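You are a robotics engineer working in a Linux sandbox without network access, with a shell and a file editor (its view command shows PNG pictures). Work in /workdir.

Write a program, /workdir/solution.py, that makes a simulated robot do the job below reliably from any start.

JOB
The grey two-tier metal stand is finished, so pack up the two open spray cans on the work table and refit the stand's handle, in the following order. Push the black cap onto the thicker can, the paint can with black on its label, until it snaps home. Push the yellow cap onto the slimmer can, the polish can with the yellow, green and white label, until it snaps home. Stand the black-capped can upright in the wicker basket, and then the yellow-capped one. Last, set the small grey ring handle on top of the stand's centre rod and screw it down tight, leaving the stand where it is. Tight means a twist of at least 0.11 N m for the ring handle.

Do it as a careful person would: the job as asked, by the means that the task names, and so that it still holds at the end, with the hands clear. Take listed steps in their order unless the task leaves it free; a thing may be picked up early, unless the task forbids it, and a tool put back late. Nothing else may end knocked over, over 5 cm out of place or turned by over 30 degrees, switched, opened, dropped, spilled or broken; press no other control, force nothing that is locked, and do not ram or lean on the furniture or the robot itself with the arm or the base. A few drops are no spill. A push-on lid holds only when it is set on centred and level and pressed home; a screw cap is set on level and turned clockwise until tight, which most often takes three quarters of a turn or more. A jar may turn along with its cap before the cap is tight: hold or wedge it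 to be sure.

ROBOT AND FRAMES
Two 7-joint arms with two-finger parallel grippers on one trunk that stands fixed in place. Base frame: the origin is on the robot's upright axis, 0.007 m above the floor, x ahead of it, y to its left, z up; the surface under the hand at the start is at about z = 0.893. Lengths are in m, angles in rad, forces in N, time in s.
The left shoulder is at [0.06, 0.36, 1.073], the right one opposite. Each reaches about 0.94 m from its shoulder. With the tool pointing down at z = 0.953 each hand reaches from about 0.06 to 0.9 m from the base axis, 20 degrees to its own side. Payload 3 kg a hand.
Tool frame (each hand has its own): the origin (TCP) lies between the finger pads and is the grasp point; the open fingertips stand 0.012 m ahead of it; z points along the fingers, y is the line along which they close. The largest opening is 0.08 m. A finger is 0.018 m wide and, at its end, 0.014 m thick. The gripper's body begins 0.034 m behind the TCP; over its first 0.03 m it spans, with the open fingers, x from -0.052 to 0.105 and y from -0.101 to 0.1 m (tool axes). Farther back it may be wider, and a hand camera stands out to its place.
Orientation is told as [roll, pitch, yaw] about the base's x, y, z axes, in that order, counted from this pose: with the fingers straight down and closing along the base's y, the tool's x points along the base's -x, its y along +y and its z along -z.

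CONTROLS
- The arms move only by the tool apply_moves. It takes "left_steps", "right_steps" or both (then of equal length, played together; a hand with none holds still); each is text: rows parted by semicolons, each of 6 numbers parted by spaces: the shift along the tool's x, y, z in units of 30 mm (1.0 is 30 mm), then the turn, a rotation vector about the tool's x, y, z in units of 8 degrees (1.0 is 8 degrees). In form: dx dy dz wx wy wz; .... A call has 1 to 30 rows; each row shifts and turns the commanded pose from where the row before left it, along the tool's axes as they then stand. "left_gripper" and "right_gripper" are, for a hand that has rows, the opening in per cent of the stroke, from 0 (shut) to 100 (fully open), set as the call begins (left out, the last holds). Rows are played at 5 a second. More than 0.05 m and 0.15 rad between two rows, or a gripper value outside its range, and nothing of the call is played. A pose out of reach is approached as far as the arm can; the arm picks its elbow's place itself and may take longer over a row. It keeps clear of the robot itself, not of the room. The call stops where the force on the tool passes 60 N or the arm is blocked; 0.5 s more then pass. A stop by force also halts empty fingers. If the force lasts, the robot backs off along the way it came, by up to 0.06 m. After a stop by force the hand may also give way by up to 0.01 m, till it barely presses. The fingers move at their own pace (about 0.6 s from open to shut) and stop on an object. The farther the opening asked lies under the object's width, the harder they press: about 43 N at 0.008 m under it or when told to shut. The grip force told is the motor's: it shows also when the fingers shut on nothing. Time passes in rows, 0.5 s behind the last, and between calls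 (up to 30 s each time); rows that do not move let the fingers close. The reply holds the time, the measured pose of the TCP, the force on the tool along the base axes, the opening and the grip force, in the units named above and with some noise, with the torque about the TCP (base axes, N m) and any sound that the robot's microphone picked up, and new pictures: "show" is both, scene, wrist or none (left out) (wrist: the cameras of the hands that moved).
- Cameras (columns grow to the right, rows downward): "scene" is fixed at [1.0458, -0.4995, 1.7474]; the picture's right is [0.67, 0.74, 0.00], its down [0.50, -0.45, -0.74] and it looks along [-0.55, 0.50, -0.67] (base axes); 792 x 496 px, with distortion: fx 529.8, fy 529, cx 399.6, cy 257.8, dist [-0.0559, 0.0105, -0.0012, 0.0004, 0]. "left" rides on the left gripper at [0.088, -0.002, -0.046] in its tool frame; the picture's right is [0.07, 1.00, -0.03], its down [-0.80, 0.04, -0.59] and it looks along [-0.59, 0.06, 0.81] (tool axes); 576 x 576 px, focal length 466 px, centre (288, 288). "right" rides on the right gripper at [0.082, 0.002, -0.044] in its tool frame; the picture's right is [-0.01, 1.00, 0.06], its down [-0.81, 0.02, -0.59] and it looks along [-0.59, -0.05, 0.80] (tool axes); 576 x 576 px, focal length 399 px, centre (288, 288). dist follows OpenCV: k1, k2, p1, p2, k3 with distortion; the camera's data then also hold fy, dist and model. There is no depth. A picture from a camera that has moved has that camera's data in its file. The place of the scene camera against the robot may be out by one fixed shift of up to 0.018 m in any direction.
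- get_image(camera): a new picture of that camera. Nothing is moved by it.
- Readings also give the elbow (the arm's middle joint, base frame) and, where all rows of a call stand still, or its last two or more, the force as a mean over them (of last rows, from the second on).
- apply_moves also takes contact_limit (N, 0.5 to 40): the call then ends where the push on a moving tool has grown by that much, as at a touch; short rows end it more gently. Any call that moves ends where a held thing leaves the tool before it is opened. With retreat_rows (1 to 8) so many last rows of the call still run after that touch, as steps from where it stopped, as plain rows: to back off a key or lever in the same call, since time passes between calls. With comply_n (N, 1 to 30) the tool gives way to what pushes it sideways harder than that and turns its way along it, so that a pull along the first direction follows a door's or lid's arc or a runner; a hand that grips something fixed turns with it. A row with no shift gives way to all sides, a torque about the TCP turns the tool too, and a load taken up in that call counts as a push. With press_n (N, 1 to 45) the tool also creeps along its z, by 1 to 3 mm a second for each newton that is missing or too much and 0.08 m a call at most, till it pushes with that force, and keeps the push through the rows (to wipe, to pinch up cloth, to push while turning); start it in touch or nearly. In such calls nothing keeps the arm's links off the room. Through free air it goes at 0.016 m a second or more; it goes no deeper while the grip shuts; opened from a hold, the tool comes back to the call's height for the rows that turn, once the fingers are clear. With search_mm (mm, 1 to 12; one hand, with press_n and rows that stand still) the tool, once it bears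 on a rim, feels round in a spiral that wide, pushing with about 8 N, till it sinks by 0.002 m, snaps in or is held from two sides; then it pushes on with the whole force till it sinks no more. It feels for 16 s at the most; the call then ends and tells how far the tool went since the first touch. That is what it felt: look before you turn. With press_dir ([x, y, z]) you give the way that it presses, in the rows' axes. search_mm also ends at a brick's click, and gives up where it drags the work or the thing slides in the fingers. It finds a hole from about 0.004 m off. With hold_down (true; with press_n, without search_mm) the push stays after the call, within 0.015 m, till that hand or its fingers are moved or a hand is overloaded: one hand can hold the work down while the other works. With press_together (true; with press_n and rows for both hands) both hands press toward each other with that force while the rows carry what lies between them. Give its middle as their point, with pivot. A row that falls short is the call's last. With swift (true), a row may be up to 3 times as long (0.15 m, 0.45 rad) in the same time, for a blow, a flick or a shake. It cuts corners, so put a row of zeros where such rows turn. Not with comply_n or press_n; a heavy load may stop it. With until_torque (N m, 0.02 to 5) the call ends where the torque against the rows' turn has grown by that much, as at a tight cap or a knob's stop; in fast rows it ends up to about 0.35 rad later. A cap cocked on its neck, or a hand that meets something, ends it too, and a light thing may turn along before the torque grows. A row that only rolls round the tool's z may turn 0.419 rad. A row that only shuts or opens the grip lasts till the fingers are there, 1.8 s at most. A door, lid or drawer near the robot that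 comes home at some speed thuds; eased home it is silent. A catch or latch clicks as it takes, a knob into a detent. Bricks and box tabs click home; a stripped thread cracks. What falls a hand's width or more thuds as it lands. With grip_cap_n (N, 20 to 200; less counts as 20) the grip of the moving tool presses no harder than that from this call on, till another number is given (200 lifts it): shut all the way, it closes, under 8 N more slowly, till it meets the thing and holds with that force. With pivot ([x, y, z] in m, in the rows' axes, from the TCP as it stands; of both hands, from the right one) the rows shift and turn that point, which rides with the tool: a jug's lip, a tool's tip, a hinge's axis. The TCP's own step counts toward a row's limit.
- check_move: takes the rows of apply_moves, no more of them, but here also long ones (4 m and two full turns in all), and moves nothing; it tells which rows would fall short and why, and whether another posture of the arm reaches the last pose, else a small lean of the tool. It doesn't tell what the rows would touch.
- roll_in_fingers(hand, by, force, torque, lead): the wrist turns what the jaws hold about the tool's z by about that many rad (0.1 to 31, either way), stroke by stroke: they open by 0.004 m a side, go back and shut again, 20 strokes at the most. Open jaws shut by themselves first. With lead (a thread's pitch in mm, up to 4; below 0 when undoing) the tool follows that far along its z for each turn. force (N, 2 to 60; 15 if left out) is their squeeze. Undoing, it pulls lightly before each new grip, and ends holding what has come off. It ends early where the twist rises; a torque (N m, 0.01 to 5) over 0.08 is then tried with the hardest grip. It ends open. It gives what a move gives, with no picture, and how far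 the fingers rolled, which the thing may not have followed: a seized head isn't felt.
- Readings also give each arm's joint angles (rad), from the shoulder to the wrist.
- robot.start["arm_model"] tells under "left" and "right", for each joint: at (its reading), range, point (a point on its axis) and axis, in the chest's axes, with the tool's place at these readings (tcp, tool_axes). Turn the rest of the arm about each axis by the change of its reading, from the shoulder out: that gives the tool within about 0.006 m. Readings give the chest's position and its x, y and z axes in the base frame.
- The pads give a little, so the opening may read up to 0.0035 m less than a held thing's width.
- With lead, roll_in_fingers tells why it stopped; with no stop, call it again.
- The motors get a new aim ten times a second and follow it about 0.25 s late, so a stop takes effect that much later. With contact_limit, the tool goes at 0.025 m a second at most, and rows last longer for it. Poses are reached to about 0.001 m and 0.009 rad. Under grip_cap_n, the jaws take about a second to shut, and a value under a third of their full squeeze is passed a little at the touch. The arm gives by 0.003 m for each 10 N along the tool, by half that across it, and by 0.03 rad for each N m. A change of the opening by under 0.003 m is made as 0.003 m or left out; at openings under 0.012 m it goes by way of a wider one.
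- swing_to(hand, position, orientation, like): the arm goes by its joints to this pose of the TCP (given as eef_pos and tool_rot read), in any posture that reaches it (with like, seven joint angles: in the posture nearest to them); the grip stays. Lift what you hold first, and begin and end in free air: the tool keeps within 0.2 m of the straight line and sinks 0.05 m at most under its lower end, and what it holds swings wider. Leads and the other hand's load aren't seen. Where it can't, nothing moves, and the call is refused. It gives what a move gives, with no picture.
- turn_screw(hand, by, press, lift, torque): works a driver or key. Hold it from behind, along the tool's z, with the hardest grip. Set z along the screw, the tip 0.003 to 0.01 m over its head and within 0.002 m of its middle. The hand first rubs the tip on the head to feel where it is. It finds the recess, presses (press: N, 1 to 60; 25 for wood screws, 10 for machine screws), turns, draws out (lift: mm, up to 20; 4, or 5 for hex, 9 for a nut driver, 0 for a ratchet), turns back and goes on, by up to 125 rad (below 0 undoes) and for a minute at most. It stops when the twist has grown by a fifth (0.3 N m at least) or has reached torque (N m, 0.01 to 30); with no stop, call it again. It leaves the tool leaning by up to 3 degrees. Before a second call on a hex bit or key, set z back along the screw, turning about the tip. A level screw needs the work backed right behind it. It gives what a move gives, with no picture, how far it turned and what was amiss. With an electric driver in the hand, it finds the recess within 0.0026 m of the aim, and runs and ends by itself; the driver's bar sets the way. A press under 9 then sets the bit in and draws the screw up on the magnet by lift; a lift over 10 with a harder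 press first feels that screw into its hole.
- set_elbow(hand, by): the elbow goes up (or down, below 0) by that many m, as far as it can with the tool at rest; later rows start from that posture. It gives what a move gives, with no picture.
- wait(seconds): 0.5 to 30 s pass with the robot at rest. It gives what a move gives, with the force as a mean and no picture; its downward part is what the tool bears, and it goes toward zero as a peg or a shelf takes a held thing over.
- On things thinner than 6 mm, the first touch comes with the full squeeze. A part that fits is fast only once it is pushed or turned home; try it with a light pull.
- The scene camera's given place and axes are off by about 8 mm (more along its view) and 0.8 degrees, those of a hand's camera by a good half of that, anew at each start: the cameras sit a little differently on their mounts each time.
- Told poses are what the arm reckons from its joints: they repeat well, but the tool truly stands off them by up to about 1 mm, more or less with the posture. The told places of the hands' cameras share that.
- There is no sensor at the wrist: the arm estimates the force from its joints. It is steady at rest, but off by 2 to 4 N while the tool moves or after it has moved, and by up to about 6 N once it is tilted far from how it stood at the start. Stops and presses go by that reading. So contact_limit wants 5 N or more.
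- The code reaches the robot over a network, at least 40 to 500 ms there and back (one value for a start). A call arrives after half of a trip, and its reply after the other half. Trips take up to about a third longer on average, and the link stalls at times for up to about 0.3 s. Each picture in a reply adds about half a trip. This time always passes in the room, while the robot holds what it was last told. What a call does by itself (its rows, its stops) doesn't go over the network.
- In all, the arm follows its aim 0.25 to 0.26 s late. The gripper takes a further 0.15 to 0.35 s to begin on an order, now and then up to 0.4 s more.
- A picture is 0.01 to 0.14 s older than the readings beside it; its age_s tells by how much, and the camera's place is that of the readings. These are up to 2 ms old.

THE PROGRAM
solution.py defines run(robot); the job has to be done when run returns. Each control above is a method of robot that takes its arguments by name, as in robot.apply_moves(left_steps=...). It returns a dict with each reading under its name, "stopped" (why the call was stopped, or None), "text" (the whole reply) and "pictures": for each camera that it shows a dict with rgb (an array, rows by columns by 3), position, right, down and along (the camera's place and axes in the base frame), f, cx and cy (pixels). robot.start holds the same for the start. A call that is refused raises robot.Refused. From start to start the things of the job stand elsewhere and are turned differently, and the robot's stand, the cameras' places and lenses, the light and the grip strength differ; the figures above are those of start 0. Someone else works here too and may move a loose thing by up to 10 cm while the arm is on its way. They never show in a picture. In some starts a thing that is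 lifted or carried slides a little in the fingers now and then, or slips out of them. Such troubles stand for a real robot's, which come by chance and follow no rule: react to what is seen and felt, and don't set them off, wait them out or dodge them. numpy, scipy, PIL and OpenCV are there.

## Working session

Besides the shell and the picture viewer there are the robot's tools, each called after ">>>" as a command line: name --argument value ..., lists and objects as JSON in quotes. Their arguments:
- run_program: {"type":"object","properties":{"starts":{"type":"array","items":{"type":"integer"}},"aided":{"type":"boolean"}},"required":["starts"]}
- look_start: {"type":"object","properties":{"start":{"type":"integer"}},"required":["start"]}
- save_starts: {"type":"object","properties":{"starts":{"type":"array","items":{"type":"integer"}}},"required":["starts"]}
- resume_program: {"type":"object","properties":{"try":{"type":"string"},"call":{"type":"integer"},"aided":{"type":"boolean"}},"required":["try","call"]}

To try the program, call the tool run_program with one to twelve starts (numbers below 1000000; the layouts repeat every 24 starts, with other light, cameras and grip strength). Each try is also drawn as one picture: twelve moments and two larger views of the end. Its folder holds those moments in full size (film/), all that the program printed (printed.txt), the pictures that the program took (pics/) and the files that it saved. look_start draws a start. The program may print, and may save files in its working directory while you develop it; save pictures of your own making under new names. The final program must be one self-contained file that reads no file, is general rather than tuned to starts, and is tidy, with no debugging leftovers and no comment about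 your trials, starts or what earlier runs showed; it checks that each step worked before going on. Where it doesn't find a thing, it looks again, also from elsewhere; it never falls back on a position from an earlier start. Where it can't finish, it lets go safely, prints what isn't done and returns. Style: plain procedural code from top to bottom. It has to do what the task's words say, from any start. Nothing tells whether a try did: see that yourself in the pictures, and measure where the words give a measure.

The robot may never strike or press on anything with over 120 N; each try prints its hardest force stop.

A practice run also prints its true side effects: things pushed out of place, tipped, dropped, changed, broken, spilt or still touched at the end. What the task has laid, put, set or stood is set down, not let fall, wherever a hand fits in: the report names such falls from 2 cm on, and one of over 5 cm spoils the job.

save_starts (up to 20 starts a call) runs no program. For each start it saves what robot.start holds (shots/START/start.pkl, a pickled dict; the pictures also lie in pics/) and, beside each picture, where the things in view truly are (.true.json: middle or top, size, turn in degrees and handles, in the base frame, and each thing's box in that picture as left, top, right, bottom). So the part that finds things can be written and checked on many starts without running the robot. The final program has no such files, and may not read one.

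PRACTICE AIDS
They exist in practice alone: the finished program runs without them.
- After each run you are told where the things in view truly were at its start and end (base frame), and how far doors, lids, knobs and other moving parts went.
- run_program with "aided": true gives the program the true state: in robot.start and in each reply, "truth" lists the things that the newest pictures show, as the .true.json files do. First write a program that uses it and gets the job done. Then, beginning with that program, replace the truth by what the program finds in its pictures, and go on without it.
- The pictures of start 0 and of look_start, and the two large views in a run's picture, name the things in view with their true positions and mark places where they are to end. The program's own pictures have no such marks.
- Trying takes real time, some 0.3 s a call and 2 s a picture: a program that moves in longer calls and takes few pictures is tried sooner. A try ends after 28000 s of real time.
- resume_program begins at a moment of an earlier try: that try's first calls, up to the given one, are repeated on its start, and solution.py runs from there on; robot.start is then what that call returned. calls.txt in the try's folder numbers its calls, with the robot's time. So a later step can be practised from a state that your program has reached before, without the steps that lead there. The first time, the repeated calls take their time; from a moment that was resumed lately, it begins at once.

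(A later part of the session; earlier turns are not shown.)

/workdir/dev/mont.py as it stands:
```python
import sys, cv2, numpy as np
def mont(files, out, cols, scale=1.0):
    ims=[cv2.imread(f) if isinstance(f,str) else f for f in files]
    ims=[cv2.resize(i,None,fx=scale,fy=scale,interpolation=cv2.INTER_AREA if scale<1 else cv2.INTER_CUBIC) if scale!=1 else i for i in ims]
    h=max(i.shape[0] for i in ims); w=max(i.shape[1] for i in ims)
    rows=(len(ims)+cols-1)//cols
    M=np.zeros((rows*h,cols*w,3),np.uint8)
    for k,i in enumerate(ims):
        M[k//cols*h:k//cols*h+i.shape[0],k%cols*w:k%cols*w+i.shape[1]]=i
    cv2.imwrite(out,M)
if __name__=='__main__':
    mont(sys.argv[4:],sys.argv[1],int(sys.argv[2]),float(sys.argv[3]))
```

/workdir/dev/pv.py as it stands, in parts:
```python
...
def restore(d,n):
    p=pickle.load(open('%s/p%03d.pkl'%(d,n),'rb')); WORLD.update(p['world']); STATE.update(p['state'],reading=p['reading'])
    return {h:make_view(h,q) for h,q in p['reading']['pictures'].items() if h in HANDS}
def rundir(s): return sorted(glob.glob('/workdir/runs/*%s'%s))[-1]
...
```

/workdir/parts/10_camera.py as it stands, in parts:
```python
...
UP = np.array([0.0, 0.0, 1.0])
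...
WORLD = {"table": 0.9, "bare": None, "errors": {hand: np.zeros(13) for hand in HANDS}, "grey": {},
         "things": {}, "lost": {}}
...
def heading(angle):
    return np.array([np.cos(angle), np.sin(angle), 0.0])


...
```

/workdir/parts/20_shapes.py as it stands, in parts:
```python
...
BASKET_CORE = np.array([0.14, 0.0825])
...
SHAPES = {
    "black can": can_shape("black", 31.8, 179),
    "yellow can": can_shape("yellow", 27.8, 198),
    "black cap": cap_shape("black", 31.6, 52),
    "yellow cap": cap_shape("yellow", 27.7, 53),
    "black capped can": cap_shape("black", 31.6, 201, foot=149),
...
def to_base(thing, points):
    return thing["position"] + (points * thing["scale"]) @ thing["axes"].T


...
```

```bash
cd /workdir && sed -n 72,160p parts/20_shapes.py; cat dev/trace.py dev/inject.py tmp/cfg.py dev/mk.sh dev/l.sh dev/ed.py dev/resume.py
```

```text
    return SHAPES[thing["name"]][measure] * thing["scale"][2]


def tone_weights(thing):
    return np.array(SHAPES[thing["name"]].get("tones", (1.7, 1.2, 1.2, 0)), np.float32)


def to_base(thing, points):
    return thing["position"] + (points * thing["scale"]) @ thing["axes"].T


def middle_of(thing):
    return to_base(thing, UP * SHAPES[thing["name"]]["height"] / 2)


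def part_outline(part, eye):
    """Points and tangents of a part's silhouette and creases as seen from eye, in the part's axes."""
    radius, height, normal, core = part["radius"], part["height"], part["normal"], part["core"]
    offset = normal[:, 1] * (eye[2] - height[:-1]) - normal[:, 0] * radius[:-1]
    points, tangents = [], []
    for k in range(1, len(radius) - 1):
        extent = radius[k] + np.hypot(*core)
        angle = np.linspace(-np.pi, np.pi, int(np.clip(extent * 1600, 14, 80)), endpoint=False)
        around = extent * np.column_stack([np.cos(angle), np.sin(angle), 0 * angle])
        inner = np.clip(around, np.append(-core, 0), np.append(core, 0))
        outward = unit(around - inner)
        before, after = (normal[j, 0] * np.sum(outward * (eye - inner), axis=1) + offset[j] > 0 for j in (k - 1, k))
        shown = (before != after) | (part["crease"][k] & before)
        points.append((inner + radius[k] * outward + height[k] * UP)[shown])
        tangents.append(outward[shown][:, [1, 0, 2]] * [-1, 1, 0])
    away = np.hypot(*eye[:2]) * (not core.any())
    for k in np.flatnonzero(np.abs(offset) < np.abs(normal[:, 0]) * away):
        for side in (-1, 1):
            outward = heading(bearing(eye) + side * np.arccos(-offset[k] / (normal[k, 0] * away)))
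            start, end = (outward * radius[j] + UP * height[j] for j in (k, k + 1))
            count = int(np.linalg.norm(end - start) / np.clip(radius[k] / 5, 0.002, 0.004))
            points.append(start + np.outer((np.arange(count) + 0.5) / max(count, 1), end - start))
            tangents.append(np.tile(unit(end - start), (count, 1)))
    return np.vstack(points), np.vstack(tangents)


def whole_outline(thing, view):
    """The outline's points in the thing's axes, their pixels, and their normals in the picture."""
    eye = (view["position"] - thing["position"]) @ thing["axes"] / thing["scale"]
    pieces = [[half @ part["axes"].T for half in part_outline(part, eye @ part["axes"])]
              for part in SHAPES[thing["name"]]["parts"]]
    points, tangents = (np.vstack(half) for half in zip(*pieces))
    pixels = project(view, to_base(thing, points))
    along = unit(project(view, to_base(thing, points + 0.001 * tangents)) - pixels)
    return points, pixels, along[:, ::-1] * [1, -1]


def outline(thing, view):
    """The part of the outline that lies in the picture, and its share of the whole."""
    points, pixels, normals = whole_outline(thing, view)
    seen = sample(view["open"], pixels) > 0.99
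    return points[seen], pixels[seen], normals[seen], seen.mean()


def edge_strength(edge):
    return np.clip(edge / 0.04 - 0.4, 0, 1)


def nearest_edges(view, weights, pixels, normals, reach):
    """For each outline point, how many pixels off along its normal the best edge lies, and its strength."""
    steps = np.arange(-np.ceil(reach) - 2, np.ceil(reach) + 2.1, 0.5)
    line = pixels[:, None] + steps[:, None] * normals[:, None]
    sideways = 1.5 * normals[:, None, ::-1] * [1, -1]
    one, middle, other = (sample(view["tones"], line + k * sideways) * weights for k in (-1, 0, 1))
    across = np.linalg.norm(np.gradient((one + middle + other) / 3, 0.5, axis=1), axis=2)
    inside = sum(sample(view["open"], line + k * sideways) for k in (-1, 1)) > 1.99
    edge = (across - np.linalg.norm(one - other, axis=2) / 3) * ndimage.minimum_filter1d(inside, 7, axis=1)
    edge = ndimage.gaussian_filter1d(edge, 1.0, axis=1)
    peaks = (edge >= np.roll(edge, 1, axis=1)) & (edge >= np.roll(edge, -1, axis=1)) & (np.abs(steps) <= reach)
    worth = peaks * np.clip(edge, 0, 0.15) * np.exp(-(steps / reach) ** 2)
    rows, best = np.arange(len(pixels)), np.clip(worth.argmax(axis=1), 1, len(steps) - 2)
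    low, top, high = (edge[rows, best + k] for k in (-1, 0, 1))
    fine = np.clip(0.25 * (high - low) / np.maximum(2 * top - low - high, 1e-6), -0.25, 0.25)
    return steps[best] + fine, edge_strength(top * peaks[rows, best])


# The entries of a change (see changed) that a fit may vary.
SLIDE, RISE, TILT, SWING, SPIN, SIZE, SIDES = (0, 1), (2,), (3, 4), (4,), (5,), (6,), (7, 8)


def changed(thing, change):
    """The thing shifted (0-2), turned about the base's axes (3-5), scaled (6) and stretched sideways (7, 8)."""
    return dict(thing, position=thing["position"] + change[:3], axes=turn(change[3:6]) @ thing["axes"],
                scale=thing["scale"] * (1 + change[6]) * (1 + np.append(change[7:], 0)))


# ================= dev tracing (not part of the final program)
import pickle as _pk, time as _tm, traceback as _tb, sys as _sys, re as _re
_LOG=open('log.txt','w'); _N={'call':0,'pic':0,'truth':{}}
np.set_printoptions(precision=4,suppress=True,linewidth=220)
def _log(*a): print(*a,file=_LOG,flush=True)
def _f(v,k=1000): return '['+' '.join('%.0f'%(x*k) for x in np.ravel(v))+']'
def _g(v,k=1000): return '['+' '.join('%.1f'%(x*k) for x in np.ravel(v))+']'
def _truths(r):
    T={}
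    for t in r.get('truth',[]) or []:
        n=t['name']
        if n=='lid': n='black cap' if t['size'][2]/t['size'][0]<0.85 else 'yellow cap'
        if 'top' in t: n='floor'
        T[{'spray can':'black can','furniture polish can':'yellow can','two-tier stand':'stand','wicker basket':'basket','ring handle':'ring','white paint lid':'tin'}.get(n,n)]=t
    return T
def _who():
    f=_sys._getframe(2); names=[]
    while f and f.f_code.co_name!='run':
        if f.f_code.co_name not in('play','move','act','w','<listcomp>'): names.append(f.f_code.co_name)
        f=f.f_back
    return '<'.join(names[:3])
_act=act
def act(control,**a):
    r=_act(control,**a); _N['call']+=1
    hs=[h for h in HANDS if h+'_steps' in a or a.get('hand')==h] or list(STATE['held']) or ['right']
    extra=[l.split(';')[0].replace('stopped in row','STOP').replace('the force on the tool changed by as much as was asked','touch')[:150] if l.startswith('stopped') else l[:150] for l in r['text'].split('\n') if not l.startswith(('left_','right_','chest','t:')) and 'joints allow' not in l]
    if r.get('pictures'):
        _N['truth'].update(_truths(r)); _N['pic']+=1
        _pk.dump({'reading':r,'world':WORLD,'state':{k:v for k,v in STATE.items() if k not in('robot','reading')}},open('p%03d.pkl'%_N['call'],'wb'))
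    for h in hs[-1:] if len(hs)>1 else hs:
        _log('%3d t%.0f %s %s'%(_N['call'],r['t'],_who(),h[0]),_f(r[h+'_eef_pos']),_f(r[h+'_tool_rot'],57.3),'F',_f(r[h+'_contact_force'],1),'Tz%.2f w%.1f'%(r[h+'_wrist_torque'][2],1000*r[h+'_width']),'q',_f(r[h+'_joint angles'],10),*extra)
    return r
def _err(th):
    n=th['name'].replace('capped ',''); t=_N['truth'].get(n)
    if not t: return ''
    if n=='basket': return 'err'+_g(to_base(th,UP*0.008)-_N['truth']['floor']['top'])+' tilt %.1f/%s'%(np.degrees(np.arccos(th['axes'][2,2])),t['tilt'])
    c=to_base(th,np.array([0.0065,0,0]) if n=='ring' else UP*SHAPES[n]['height']/2)
    return 'err'+_g(c-t['centre'])+' tilt %.1f/%s'%(np.degrees(np.arccos(np.clip(-th['axes'][2,0] if n=='ring' else th['axes'][2,2],-1,1))),t['tilt'])
def _desc(th): return 'None' if not th else '%s %s m%.2f s%.3f %s'%(th['name'],_f(th['position']),th.get('merit',-1),th['scale'][2],_err(th))
def _wrap(name,after):
    if name not in globals(): return
    f=globals()[name]
    def w(*a,**k):
        t=_tm.process_time(); r=f(*a,**k); s=after(r,*a); t=_tm.process_time()-t
        if s or t>3: _log('      %s:'%name,s,'(%.1fs)'%t if t>1 else '')
        return r
    globals()[name]=w
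_wrap('remember',lambda r,*a:'' if _sys._getframe(2).f_code.co_name=='helpful_move' else _desc(r))
_wrap('backing',lambda r,th,*a:'%s %.2f'%(th['name'],r) if r<0.5 and _sys._getframe(2).f_code.co_name=='refit' else '')
def _reach(r,*a):
    _N['call']+=1
    return '' if r else 'NO '+_f(a[1][-1][0])+_f(a[1][-1][1][:,2],100)+_f(a[1][-1][1][:,0],100)
_wrap('in_reach',_reach)
_wrap('route',lambda r,*a:'' if r else 'NO')
_take=take
def take(name,plans):
    _log('      take',name,*['%s c%.1f t%.0f'%(p['hand'][0],p['cost'],np.degrees(np.arccos(-p['pose'][1][2,2]-1e-12))*-np.sign(p['pose'][1][2,0])) for p in plans[:2]])
    return _take(name,plans)
def _held(r,hand,*a):
    q=STATE['held'][hand]
    return '%s sup %s | '%(_g(q['position']),np.round(q.get('support',0),2))+_desc(r)
_wrap('measure_load',_held); _wrap('measure_ring',_held)
_wrap('thread_holds',lambda r,*a:str(r))
_print=print
def print(*a,**k):
    if 'file' not in k: _print('PRINT',*a,file=_LOG,flush=True)
    if 'file' not in k and _sys.exc_info()[0] in (KeyError,IndexError): _print(_tb.format_exc()[-900:],file=_LOG,flush=True)
    _print(*a,**k)
_run=run
def run(robot):
    _N['truth'].update(_truths(robot.start))
    try: _run(robot)
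    except (KeyError,IndexError): _log(_tb.format_exc()[-900:]); print(_tb.format_exc()[-150:])
    except (RuntimeError,LookupError) as e: print('ERROR',e)
    except Exception: _log(_tb.format_exc()[-900:]); print(_tb.format_exc()[-150:])
    _log('cpu %.0f'%_tm.process_time())


# ================= dev only: let loads fall on purpose, to practise the recovery
_go=go; _DROP={}; _RNG=[None]
def go(hand,*stops,**o):
    name=STATE['held'].get(hand,{}).get('name'); f=_sys._getframe(1); names=[]
    while f: names.append(f.f_code.co_name); f=f.f_back
    key=name if name!='ring' else 'ring '+hand
    if names[0]=='travel' and _DROP.get(key) and not {'stand_up','put_aside'}&set(names):
        _DROP[key]-=1
        rows=rows_through(hand,stops,o.get('step',0.035),0.13); k=int(_RNG[0].uniform(*_SPAN)*len(rows))
        if k: play({hand:rows[:k]})
        play({hand:rows[k:k+4]},**{hand+'_gripper':min(100,100*(read(hand,'width')+0.012)/0.08)})
        _log('      DROP',name,'%d/%d'%(k,len(rows)))
        set_fingers(hand,0.0); check_load(hand)
    return _go(hand,*stops,**o)
_run2=run
def run(robot):
    _RNG[0]=np.random.default_rng(int(abs(sum(robot.start['left_eef_pos'])+sum(robot.start['pictures']['scene']['position']))*1e5))
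    _setup(_RNG[0]); _run2(robot)
_SPAN=(0.15,0.65)
def _setup(rng):
    _DROP.update({'black capped can':1,'yellow capped can':1,'black cap':1,'yellow cap':1,'ring right':1,'ring left':1})
_print2=print; _SEEN=[]
def print(*a,**k):
    if 'file' in k or 'Trying' not in a[0]: return _print2(*a,**k)
    _print('PRINT',*a,file=_LOG,flush=True)
#!/bin/bash
cd /workdir; cat parts/*.py dev/trace.py "$@" > solution.py; python3 -m py_compile solution.py
#!/bin/bash
# usage: l.sh rundir [from [to]] : compact log
d=$(ls -d /workdir/runs/*$1 | tail -1)
awk -v a=${2:-0} -v b=${3:-9999} '{ if ($1 ~ /^[0-9]+$/) n=$1; if (n>=a && n<=b) print }' $d/log.txt | if [ -z "$Q" ]; then sed 's/ q \[[^]]*\]//'; else cat; fi | sed 's/^ *//; s/-0\([] ]\)/0\1/g' | grep -E -v "${X:-^$}"
def sub(p,a,b,n=1):
    p=_p(p); s=open(p).read(); assert a in s,(p,a); open(p,'w').write(s.replace(a,b) if n==0 else s.replace(a,b,n))
def cut(p,a,b,new):
    p=_p(p); s=open(p).read(); i=s.index(a); j=s.index(b,i+1) if b else len(s); open(p,'w').write(s[:i]+new+s[j:])
def _p(p):
    import glob
    return glob.glob('/workdir/parts/%s_*.py'%p)[0] if isinstance(p,int) else p
# usage: resume.py rundir picture-call  -> writes tmp/state.py that restores WORLD/STATE as of that picture
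import sys,glob,pickle,base64,zlib
d=sorted(glob.glob('/workdir/runs/*%s'%sys.argv[1]))[-1]
p=pickle.load(open('%s/p%03d.pkl'%(d,int(sys.argv[2])),'rb'))
b=base64.b64encode(zlib.compress(pickle.dumps((p['world'],p['state']))))
open('/workdir/tmp/state.py','w').write('''
def _restore(robot):
    import base64,zlib
    w,s=_pk.loads(zlib.decompress(base64.b64decode(%r)))
    WORLD.update(w); STATE.update(s,robot=robot,reading=robot.start)
def _t(*names,cam='right'):
    T=_truths(STATE['robot'].get_image(camera=cam))
    _log('         TRUE',*['%%s %%s tilt %%s yaw %%s'%%(n,_f(T[n]['centre']),T[n]['tilt'],T[n]['yaw']) for n in names if n in T])
    return T
'''%b)
```

```bash
cd /workdir && ls runs | tail -12; ls runs/035* | head -30; cat dev/t_fall.py dev/t_plan.py dev/t_seek.py; df -h . | tail -1
```

```text
034_start71
034_start72
034_start73
034_start74
035_start67
035_start68
035_start69
035_start70
035_start74
035_start75
035_start76
035_start77
runs/035_start67:
calls.txt
film
film.png
log.txt
p001.pkl
p002.pkl
p003.pkl
p004.pkl
p005.pkl
p006.pkl
p012.pkl
p027.pkl
p030.pkl
p033.pkl
p039.pkl
p050.pkl
p058.pkl
p072.pkl
p088.pkl
p091.pkl
p094.pkl
p100.pkl
p111.pkl
p119.pkl
p134.pkl
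p137.pkl
p140.pkl
p143.pkl
p146.pkl
from t_pack import *
import t_pack
def scene(i,rng,kind):
    T=world(i); STATE['done']=set(); STATE['held']={}; TH=WORLD['things']; c=rng.choice(['black','yellow'])
    order=['black','yellow'] if kind!='cap' else ['black'] if c=='yellow' else []
    for k in order:
        if kind=='can' and k==c: continue
        TH.pop(k+' cap'); remember(dict(TH.pop(k+' can'),name=k+' capped can'))
    if kind!='cap' and c=='yellow': TH['black capped can']['position']=to_base(TH['basket'],np.array([0.08,0,0.008]))
    name=c+' '+kind; th=TH.pop(name); goal=TH[c+' can' if kind=='cap' else 'basket']['position']
    while True:
        p=th['position']+rng.uniform(0,0.8)*(goal-th['position'])+rng.normal(size=3)*0.08
        f=toppled(th,p,np.pi if kind=='cap' and rng.uniform()<0.25 else np.pi/2,rng.uniform(0,6.28)); B=thing_balls(f)[:,:3]
        if B[:,0].min()>near_edge()-0.04 and not floor_rise(B).any() and all(distance_to(o,B).min()>0 for o in all_but()): break
    remember(f); return name,c,f
if __name__=='__main__':
  kind=sys.argv[1]; res=[]
  for seed in eval(sys.argv[2]):
    i=STARTS[seed%24]; name,c,f=scene(i,np.random.default_rng(seed),kind); S.clear(); t=time.time()
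    gap=min((distance_to(o,thing_balls(f)[:,:3]).min(),o['name']) for o in all_but(name))
    try: fetch_cap(c) if kind=='cap' else turn_up(name); ok=True
    except RuntimeError: ok=False
    cs=[float(x) for x in re.findall(r' c([0-9.]+)',' '.join(S))]; res.append((ok,len(cs),max(cs+[0]),time.time()-t))
    if not ok or 'V' in os.environ: print(seed,name,np.round(middle_of(f)[:2],2),np.round(f['axes'][:,2],1),'%.3f %s'%gap,*S,flush=True)
  res=np.array(res); print(kind,'ok %d/%d'%(res[:,0].sum(),len(res)),'steps',np.bincount(res[res[:,0]>0,1].astype(int)),'maxcost',np.percentile(res[res[:,0]>0,2],[50,75,90]),'time',np.percentile(res[:,3],[50,90]))
from data import *
import data
def world(i):
    f='/workdir/tmp/world%d.pkl'%i
    if not os.path.exists(f):
        V,T,out=load(i,cal=False); STATE['reading']=out[0]
        def sv():
            STATE['reading']=out[5]; return V[2:]
        data.survey=sv; first_look()
        pickle.dump((WORLD,{k:v for k,v in STATE.items()},T),open(f,'wb'))
    w,s,T=pickle.load(open(f,'rb')); WORLD.update(w); STATE.update(s); STATE["missed"]=[]; return T
def d(p): return '%s c%.1f t%.0f'%(p['hand'][0],p['cost'],np.degrees(np.arccos(-p['pose'][1][2,2]-1e-12))*-np.sign(p['pose'][1][2,0]))
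if __name__=='__main__':
  for i in eval(sys.argv[1]):
    T=world(i); s='%2d '%i; t=time.time()
    s+=' '.join('%.2f/%.1f'%(th['merit'],np.linalg.norm(th['position'][:2]-true_thing(T,n,0)['position'][:2])*1e3) for n,th in WORLD['things'].items() if n not in('tin','basket'))
    for c in('black','yellow'):
        p=capping_plans(c)
        if p: s+=' | cap '+d(p[0])
        else:
            th=known(c+' can'); goals=[dict(th,position=sp) for sp in free_spots(th)]
            p=grip_plans(th,goals,HANDS,(-75,-60,-45,-30,30,45,60,75)); s+=' | STAGE '+(d(p[0])+str(p[0]['goal']['position'][:2]) if p else 'NONE')
    s+=' rod %.3f'%arm_shape('left',to_base(known('stand'),UP*0.367),DOWNWARD)[1]
    print(s,'%.1fs'%(time.time()-t),flush=True)
# usage: t_seek.py run name call... : offline search for a lost thing in the pictures of these calls
from pv import *
d=rundir(sys.argv[1]); name=sys.argv[2]; V=[]; outs=[]
for n in sys.argv[3:]: V+=list(restore(d,int(n)).values()); outs.append(STATE['reading'])
if 'B' in os.environ: remember(find_basket(V))
STATE.setdefault('done',{'black cap','yellow cap'}); T=truths(outs)
if name in WORLD['things']: lose(name)
last=WORLD['lost'].get(name) or make_thing(name,T[name.replace('capped ','')]['centre'])
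t=time.process_time(); C=candidates(name,V,around(last['position'],float(os.environ.get('R',0.28)))); print('%.1fs'%(time.process_time()-t))
tt=T.get(name.replace('capped ','')); print('true',tt and (tt['centre'],tt['yaw'],tt['tilt']))
C.sort(key=lambda c:-c['merit'])
for c in C[:4]: print('%.2f'%c['merit'],np.round(to_base(c,UP*SHAPES[name.replace('capped ','')]['height']/2),4),np.round(c['axes'][:,2],2),np.round(c['support'],2))
mont([over(v,C[:1]) for v in V],'/workdir/tmp/a.png',len(V),0.7)
/dev/vda        252G  6.5G   75G   8% /
```

```bash
cd /workdir && cat dev/pv.py dev/t_pack.py dev/data.py | head -150; for s in 67 68 69 76; do echo == $s; grep -E "PRINT|remember" runs/035_start$s/log.txt | tail -16 | uniq | tail -5; ls runs/035_start$s/*.pkl | tail -1; done
```

```text
# usage: pv.py rundir cols scale call[:hand] ...   draws the pictures of those calls with the outlines of the known things
from data import *
def restore(d,n):
    p=pickle.load(open('%s/p%03d.pkl'%(d,n),'rb')); WORLD.update(p['world']); STATE.update(p['state'],reading=p['reading'])
    return {h:make_view(h,q) for h,q in p['reading']['pictures'].items() if h in HANDS}
def rundir(s): return sorted(glob.glob('/workdir/runs/*%s'%s))[-1]
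def over(v,things,tag=''):
    im=np.ascontiguousarray(v['rgb'][...,::-1]); im=np.clip(im*min(2.5,110/im.mean()),0,255).astype(np.uint8)
    cv2.drawContours(im,cv2.findContours((v['open']<0.5).astype(np.uint8),cv2.RETR_LIST,cv2.CHAIN_APPROX_NONE)[0],-1,(0,255,0),1)
    for th in things:
        for q in outline(th,v)[1]: cv2.circle(im,tuple(q.round().astype(int).tolist()),2,(0,0,255),-1)
    im=np.ascontiguousarray(im[::-1,::-1]); cv2.putText(im,tag,(5,565),0,0.9,(0,255,0),2); return im
if __name__=='__main__':
    ims=[]; d=rundir(sys.argv[1])
    for a in sys.argv[4:]:
        if 'start' in a: d=rundir(a); continue
        n,_,hh=a.partition(':')
        for h,v in restore(d,int(n)).items():
            if h.startswith(hh): ims.append(over(v,list(WORLD['things'].values())+[held_thing(k) for k in STATE['held']],a+h[0]))
    mont(ims,'/workdir/tmp/a.png',int(sys.argv[2]),float(sys.argv[3]))
from t_plan import *
def first(p): return d(p[0]) if p else 'NONE'
S=[]; AT={}
def ftake(name,plans):
    S.append('%s:%s'%(name[0]+name[-3:],first(plans))); 
    if not plans: raise RuntimeError
    h=plans[0]['hand']; AT[h]=plans[0]['pose']
    STATE['held'][h]=plans[0]['grip']; del WORLD['things'][name]; return h
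def fset(h,pl):
    g=STATE['held'].pop(h); w=ways_to_hold(h,g,pl,all_but()); c=carrying_costs(h,[AT[h]],w)[0]; at=w[c.argmin()][1]
    th=remember(from_frame(g,at)); S.append('->'+str(np.round(th['position'][:2],2))+'s%.1f'%(lean_and_spin(h,*at)[1]-lean_and_spin(h,*AT[h])[1]))
data.take=ftake; data.set_down=fset
def seq():
    TH=WORLD['things']
    for c in('black','yellow'):
        STATE['held'].pop(fetch_cap(c)); remember(dict(TH.pop(c+' can'),name=c+' capped can'))
    for c in('black','yellow'):
        name=c+' capped can'; S.append('|')
        ftake(name, make_room(lambda: packing_plans(known(name)), name, 4.8))
        fset('right',basket_places(STATE['held']['right']))
    S.append('| hub '+first(hub_plans(TH['ring'])))
    if not any(plan["cost"] < 2.0 for plan in hub_plans(known("ring"))): lay_ring_ready()
if __name__=='__main__':
  for i in eval(sys.argv[1]):
    T=world(i); S.clear(); t=time.time(); STATE.setdefault('done',set())
    try: seq()
    except RuntimeError: pass
    print('%2d'%i,*S,'%.1fs'%(time.time()-t),flush=True)
import pickle,glob,sys,os,numpy as np,time,cv2
sys.path.insert(0,'/workdir/dev')
from mont import mont
np.set_printoptions(precision=4,suppress=True,linewidth=200)
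def src(upto='99'):
    return [f for f in sorted(glob.glob('/workdir/parts/*.py')) if os.path.basename(f)[:2]<=upto]
for f in src(): exec(compile(open(f).read(),f,'exec'))
STARTS=list(range(12))+list(range(36,48))
def truths(out):
    T={}
    for t in sum([o.get('truth',[]) for o in out],[]):
        n=t['name']
        if n=='lid': n='black cap' if t['size'][2]/t['size'][0]<0.85 else 'yellow cap'
        if 'top' in t: n='floor'
        T[{'spray can':'black can','furniture polish can':'yellow can','two-tier stand':'stand','wicker basket':'basket','ring handle':'ring','white paint lid':'tin'}.get(n,n)]=t
    return T
def load(i,cal=True,n=6):
    out=pickle.load(open(glob.glob('/workdir/runs/01[34]_start%d/survey.pkl'%i)[0],'rb'))
    WORLD.update(table=0.9,errors={h:np.zeros(13) for h in HANDS},things={},grey={},lost={})
    STATE['model']={h:{k:np.array(v) for k,v in out[0]['arm_model'][h].items()} for h in HANDS}
    if cal: WORLD.update({k:v for k,v in pickle.load(open('/workdir/tmp/cal%d.pkl'%i,'rb')).items() if k in('table','errors')})
    V=[]
    for o in out[:n]:
        STATE['reading']=o; V+=[make_view(h,o['pictures'][h]) for h in HANDS]
    return V,truths(out),out
def crop(v,X,half,scale=3,pts=None,cols=None):
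    c=project(v,np.array(X,float)); M=np.array([[scale,0,(half-c[0])*scale],[0,scale,(half-c[1])*scale]])
    im=cv2.warpAffine(np.clip(v['rgb'][:,:,::-1],0,255).astype(np.uint8),M,(int(2*half*scale),)*2,flags=cv2.INTER_CUBIC)
    if pts is not None:
        for k,q in enumerate(project(v,pts)): cv2.circle(im,tuple(np.round(M@np.r_[q,1]).astype(int).tolist()),1,(0,0,255) if cols is None else cols[k],-1)
    return np.ascontiguousarray(im[::-1,::-1])
def true_thing(T,n,Z):
    t=T[n]; c=np.array(t['centre'])
    if n=='ring':
        a=unit(heading(np.radians(t['yaw']+90))+UP*0.087)
        return make_thing(n,np.r_[(c-0.0065*a)[:2],Z+0.0058],frame(np.cross(a,np.cross(UP,a)),a))
    sc=1.0 if n in('stand','tin') else T[n.replace('cap','can')]['size'][2]/SHAPES[n.replace('cap','can')]['height']
    return make_thing(n,[c[0],c[1],Z],scale=sc)
def draw(th,v,px=260):
    pts,pix,nor,share=outline(th,v)
    P=to_base(th,pts); lo,hi=pix.min(0),pix.max(0); half=(hi-lo).max()/2*1.2
    X=to_base(th,(pts.min(0)+pts.max(0))/2)
    return cv2.resize(crop(v,X,half,px/2/half,P),(px,px))
def old_view(run,pat):
    f=glob.glob('/workdir/runs/%s*/v*%s*.pkl'%(run,pat))[0]
    (h,p),=pickle.load(open(f,'rb'))['pictures'].items()
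    return make_view(h,p)
== 67
      remember: basket [555 -306 903] m1.00 s0.997 err[0.6 -0.7 1.9] tilt 0.6/0 
PRINT Trying again, since no hand can get at the black capped can.
PRINT Not done: stand the black-capped can in the basket.
PRINT Not done: stand the yellow-capped can in the basket.
PRINT Not done: screw the ring handle onto the stand.
runs/035_start67/p307.pkl
== 68
      remember: yellow capped can [640 -126 890] m0.95 s1.054 err[-0.7 -0.5 -0.2] tilt 0.0/0 
PRINT Trying again, since the yellow capped can slipped out of the fingers.
PRINT Giving up, since the yellow capped can was not found.
PRINT Not done: stand the yellow-capped can in the basket.
PRINT Not done: screw the ring handle onto the stand.
runs/035_start68/p337.pkl
== 69
PRINT Trying again, since no hand can get at the yellow cap.
PRINT Not done: push the yellow cap onto the polish can.
PRINT Not done: stand the black-capped can in the basket.
PRINT Not done: stand the yellow-capped can in the basket.
PRINT Not done: screw the ring handle onto the stand.
runs/035_start69/p093.pkl
== 76
PRINT Not done: push the black cap onto the paint can.
PRINT Not done: push the yellow cap onto the polish can.
PRINT Not done: stand the black-capped can in the basket.
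PRINT Not done: stand the yellow-capped can in the basket.
PRINT Not done: screw the ring handle onto the stand.
runs/035_start76/p053.pkl
```

```bash
cd /workdir/dev && cat > topv.py <<'EOF'
# top view of what the program knows
from pv import *
def top(extra=(),px=520,balls=None):
    im=np.full((px,int(px*1.5),3),235,np.uint8); s=px/1.0
    P=lambda p:(int((0.7-p[1])*s),int((1.2-p[0])*s))
    for q in WORLD['bare'][::3]: cv2.circle(im,P(q),1,(190,190,190),-1)
    for th in list(WORLD['things'].values())+list(extra):
        if th['name']=='basket':
            for r,z in((0.013,0),(0.04,0.123)):
                pts=[to_base(th,np.r_[BASKET_CORE*np.sign(heading(a)[:2])+r*heading(a)[:2],z]) for a in np.arange(0.01,6.3,0.2)]
                cv2.polylines(im,[np.array([P(q) for q in pts])],True,(0,100,160),1)
        else:
            col=(0,0,0) if 'black' in th['name'] else (0,180,220) if 'yellow' in th['name'] else (200,60,60)
            for r,b,t in np.array(SHAPES[th['name']]['solid'])/1000:
                pts=to_base(th,np.array([heading(a)*r+UP*z for a in np.arange(0,6.3,0.3) for z in(b,t)]))
                cv2.polylines(im,[cv2.convexHull(np.array([P(q) for q in pts]))],True,col,1)
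    return im
if __name__=='__main__':
    ims=[]
    for a in sys.argv[1:]:
        r,n=a.split(':'); restore(rundir(r),int(n)); ims.append(top()); cv2.putText(ims[-1],a,(5,20),0,0.7,(0,0,255),2)
    mont(ims,'/workdir/tmp/a.png',2,0.8)
EOF
python3 topv.py 035_start67:307 035_start69:93 035_start76:53 035_start74:$(ls ../runs/035_start74/*.pkl | tail -1 | sed 's/.*p0*\([0-9]*\).pkl/\1/'); for s in 69 76; do grep -E "remember" ../runs/035_start$s/log.txt | tail -2; done
```

```text
      remember: yellow cap [583 -17 908] m1.00 s0.912 err[-0.2 0.5 0.5] tilt 0.0/0 
      remember: yellow cap [644 151 934] m0.87 s0.912 err[-2.5 -0.3 0.5] tilt 90.0/90 
      remember: black cap [575 -105 889] m1.00 s0.993 err[-0.1 -0.8 -0.9] tilt 0.0/0 
      remember: black cap [938 68 889] m0.78 s0.993 err[363.3 171.7 -0.9] tilt 0.0/0 
```

View /workdir/tmp/a.png

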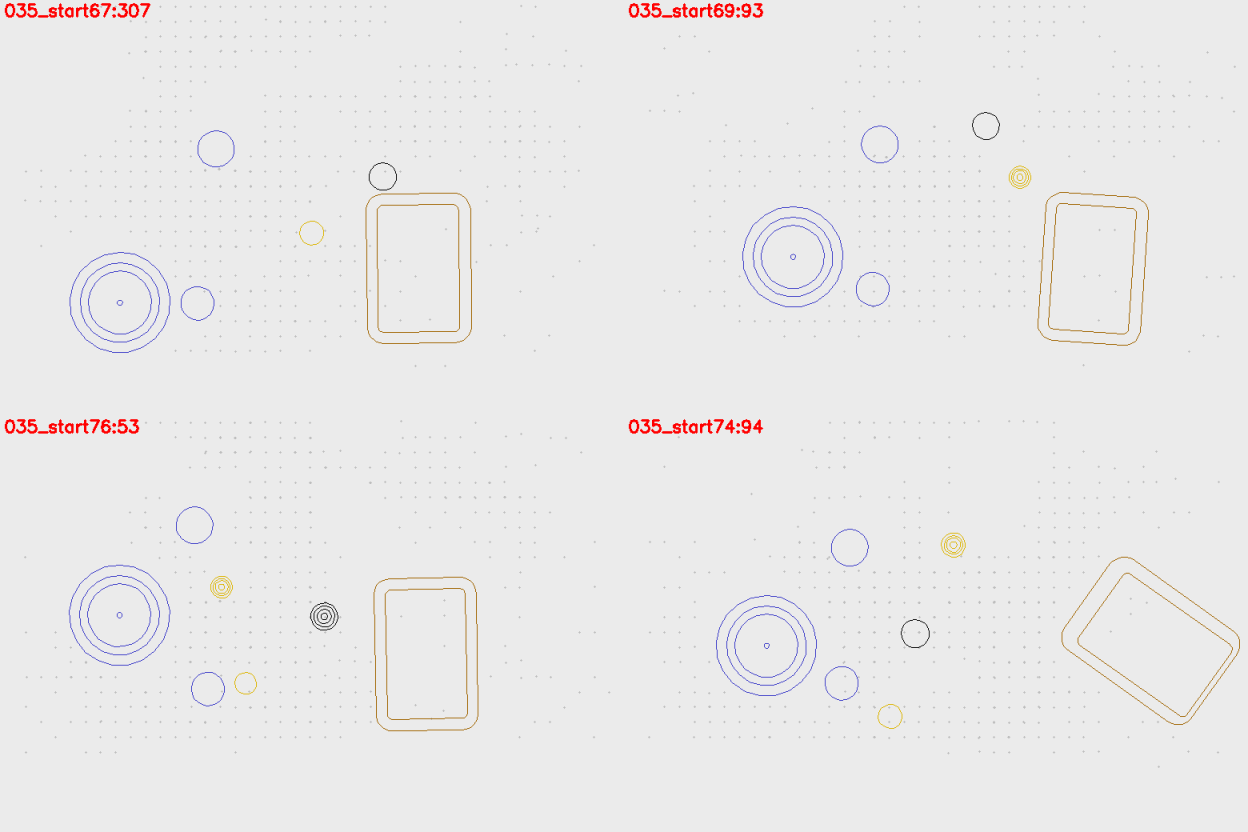

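```bash
cd /workdir/dev && X="rise|travel" ./l.sh 035_start68 250 300 | cut -c1-170 | head -30; ls ../runs/035_start68/*.pkl | tail -22 | xargs -n1 basename | tr '\n' ' '
```

```text
250 t548 go<go<take r [639 -120 1054] [0 74 101] F [2 -4 -4] Tz-0.25 w59.8
254 t554 check_load<go<go r [621 -147 1201] [1 74 96] F [3 -4 -2] Tz-0.17 w0.0
255 t556 set_fingers<check_load<go r [621 -147 1201] [1 74 96] F [3 -4 -2] Tz-0.16 w80.0
PRINT Trying again, since the yellow capped can slipped out of the fingers.
259 t564 look<look_round<known r [441 -62 1286] [-3 2 -22] F [2 -2 0] Tz-0.01 w80.0
262 t568 look<look_round<known r [503 -198 1275] [3 10 12] F [0 0 0] Tz0.06 w80.0
266 t574 look<look_round<known r [530 -332 1285] [-3 1 68] F [2 0 1] Tz-0.06 w80.0
270 t589 look<look_round<known r [440 -60 1285] [-3 2 -22] F [0 0 0] Tz0.01 w80.0
273 t592 look<look_round<known r [502 -196 1274] [3 11 12] F [0 -1 0] Tz-0.09 w80.0
277 t598 look<look_round<known r [530 -329 1286] [-3 1 68] F [0 0 -1] Tz0.00 w80.0
281 t617 park<look_round<known r [340 -414 1390] [0 0 0] F [0 -1 0] Tz0.07 w80.0
284 t622 look<look_round<known l [690 218 1303] [16 -9 -79] F [-1 -1 0] Tz0.07 w80.0
287 t626 look<look_round<known l [666 105 1296] [-13 -5 -6] F [-1 0 -1] Tz0.09 w80.0
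290 t630 look<look_round<known l [652 -41 1288] [-20 0 51] F [-2 0 1] Tz-0.13 w80.0
295 t647 look<look_round<known r [618 -205 1298] [8 -4 -43] F [0 0 0] Tz0.14 w80.0
298 t652 look<look_round<known r [632 -342 1288] [-5 0 6] F [0 -1 -1] Tz0.02 w80.0
p242.pkl p246.pkl p259.pkl p262.pkl p266.pkl p270.pkl p273.pkl p277.pkl p284.pkl p287.pkl p290.pkl p295.pkl p298.pkl p301.pkl p307.pkl p311.pkl p314.pkl p321.pkl p324.pkl p327.pkl p334.pkl p337.pkl 
```

```bash
cd /workdir/dev && python3 t_seek.py 035_start68 "yellow capped can" 259 262 266
```

```text
8.7s
true ([0.657, -0.16, 0.997], 29.0, 29)
0.18 [ 0.6371 -0.3196  1.006 ] [-0.01 -0.02  1.  ] [0.38 0.25 0.47]
0.16 [ 0.607  -0.2387  1.009 ] [0.01 0.01 1.  ] [0.11 0.42 0.27]
0.11 [ 0.5962 -0.2659  1.0083] [-0.03 -0.01  1.  ] [0.32 0.48 0.33]
0.10 [ 0.5037 -0.3027  0.9315] [ 0.9  -0.43 -0.  ] [0.58 0.43 0.4 ]
```

View /workdir/tmp/a.png

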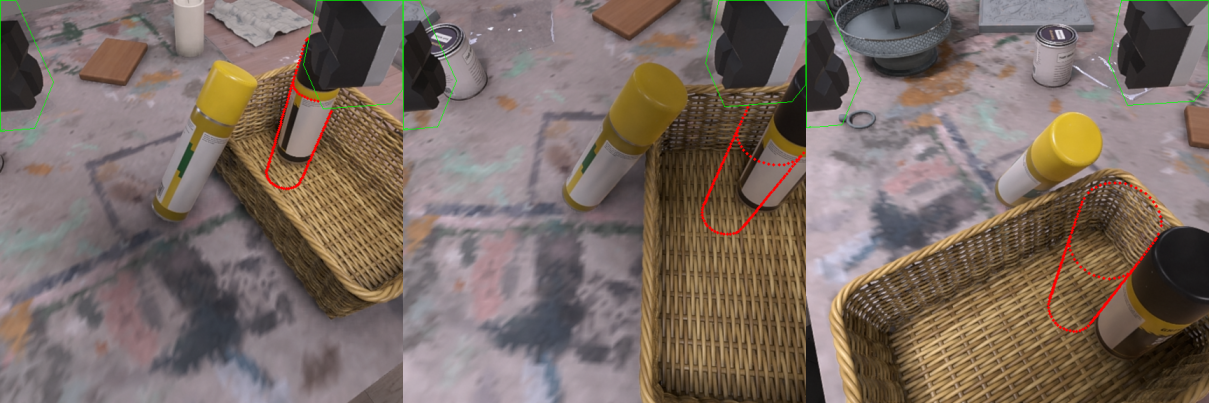

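```bash
cd /workdir/dev && cat > t_col.py <<'EOF'
from pv import *
ims=[]
for r,n in (('035_start68',262),('035_start67',307),('035_start75',None),('035_start70',None)):
    d=rundir(r)
    if n is None:
        n=[int(l.split()[0]) for l in open(d+'/log.txt') if 'look<measure_basket' in l][-2]
    v=list(restore(d,n).values())[0]; t=v['tones']; b,w,g=t[...,0],t[...,1],t[...,2]
    m=np.zeros(v['rgb'].shape,np.uint8); m[(w>0.45)&(g>0.17)]=(0,120,120); m[(w>0.45)&(g>0.27)]=(0,255,255); m[(b<-0.35)&(w<np.minimum(-0.57*b,0.4))]=(255,0,0)
    ims+=[np.ascontiguousarray(v['rgb'][::-1,::-1,::-1]),np.ascontiguousarray(m[::-1,::-1])]
mont(ims,'/workdir/tmp/a.png',4,0.55)
EOF
python3 t_col.py
```

```text
(no output)
```

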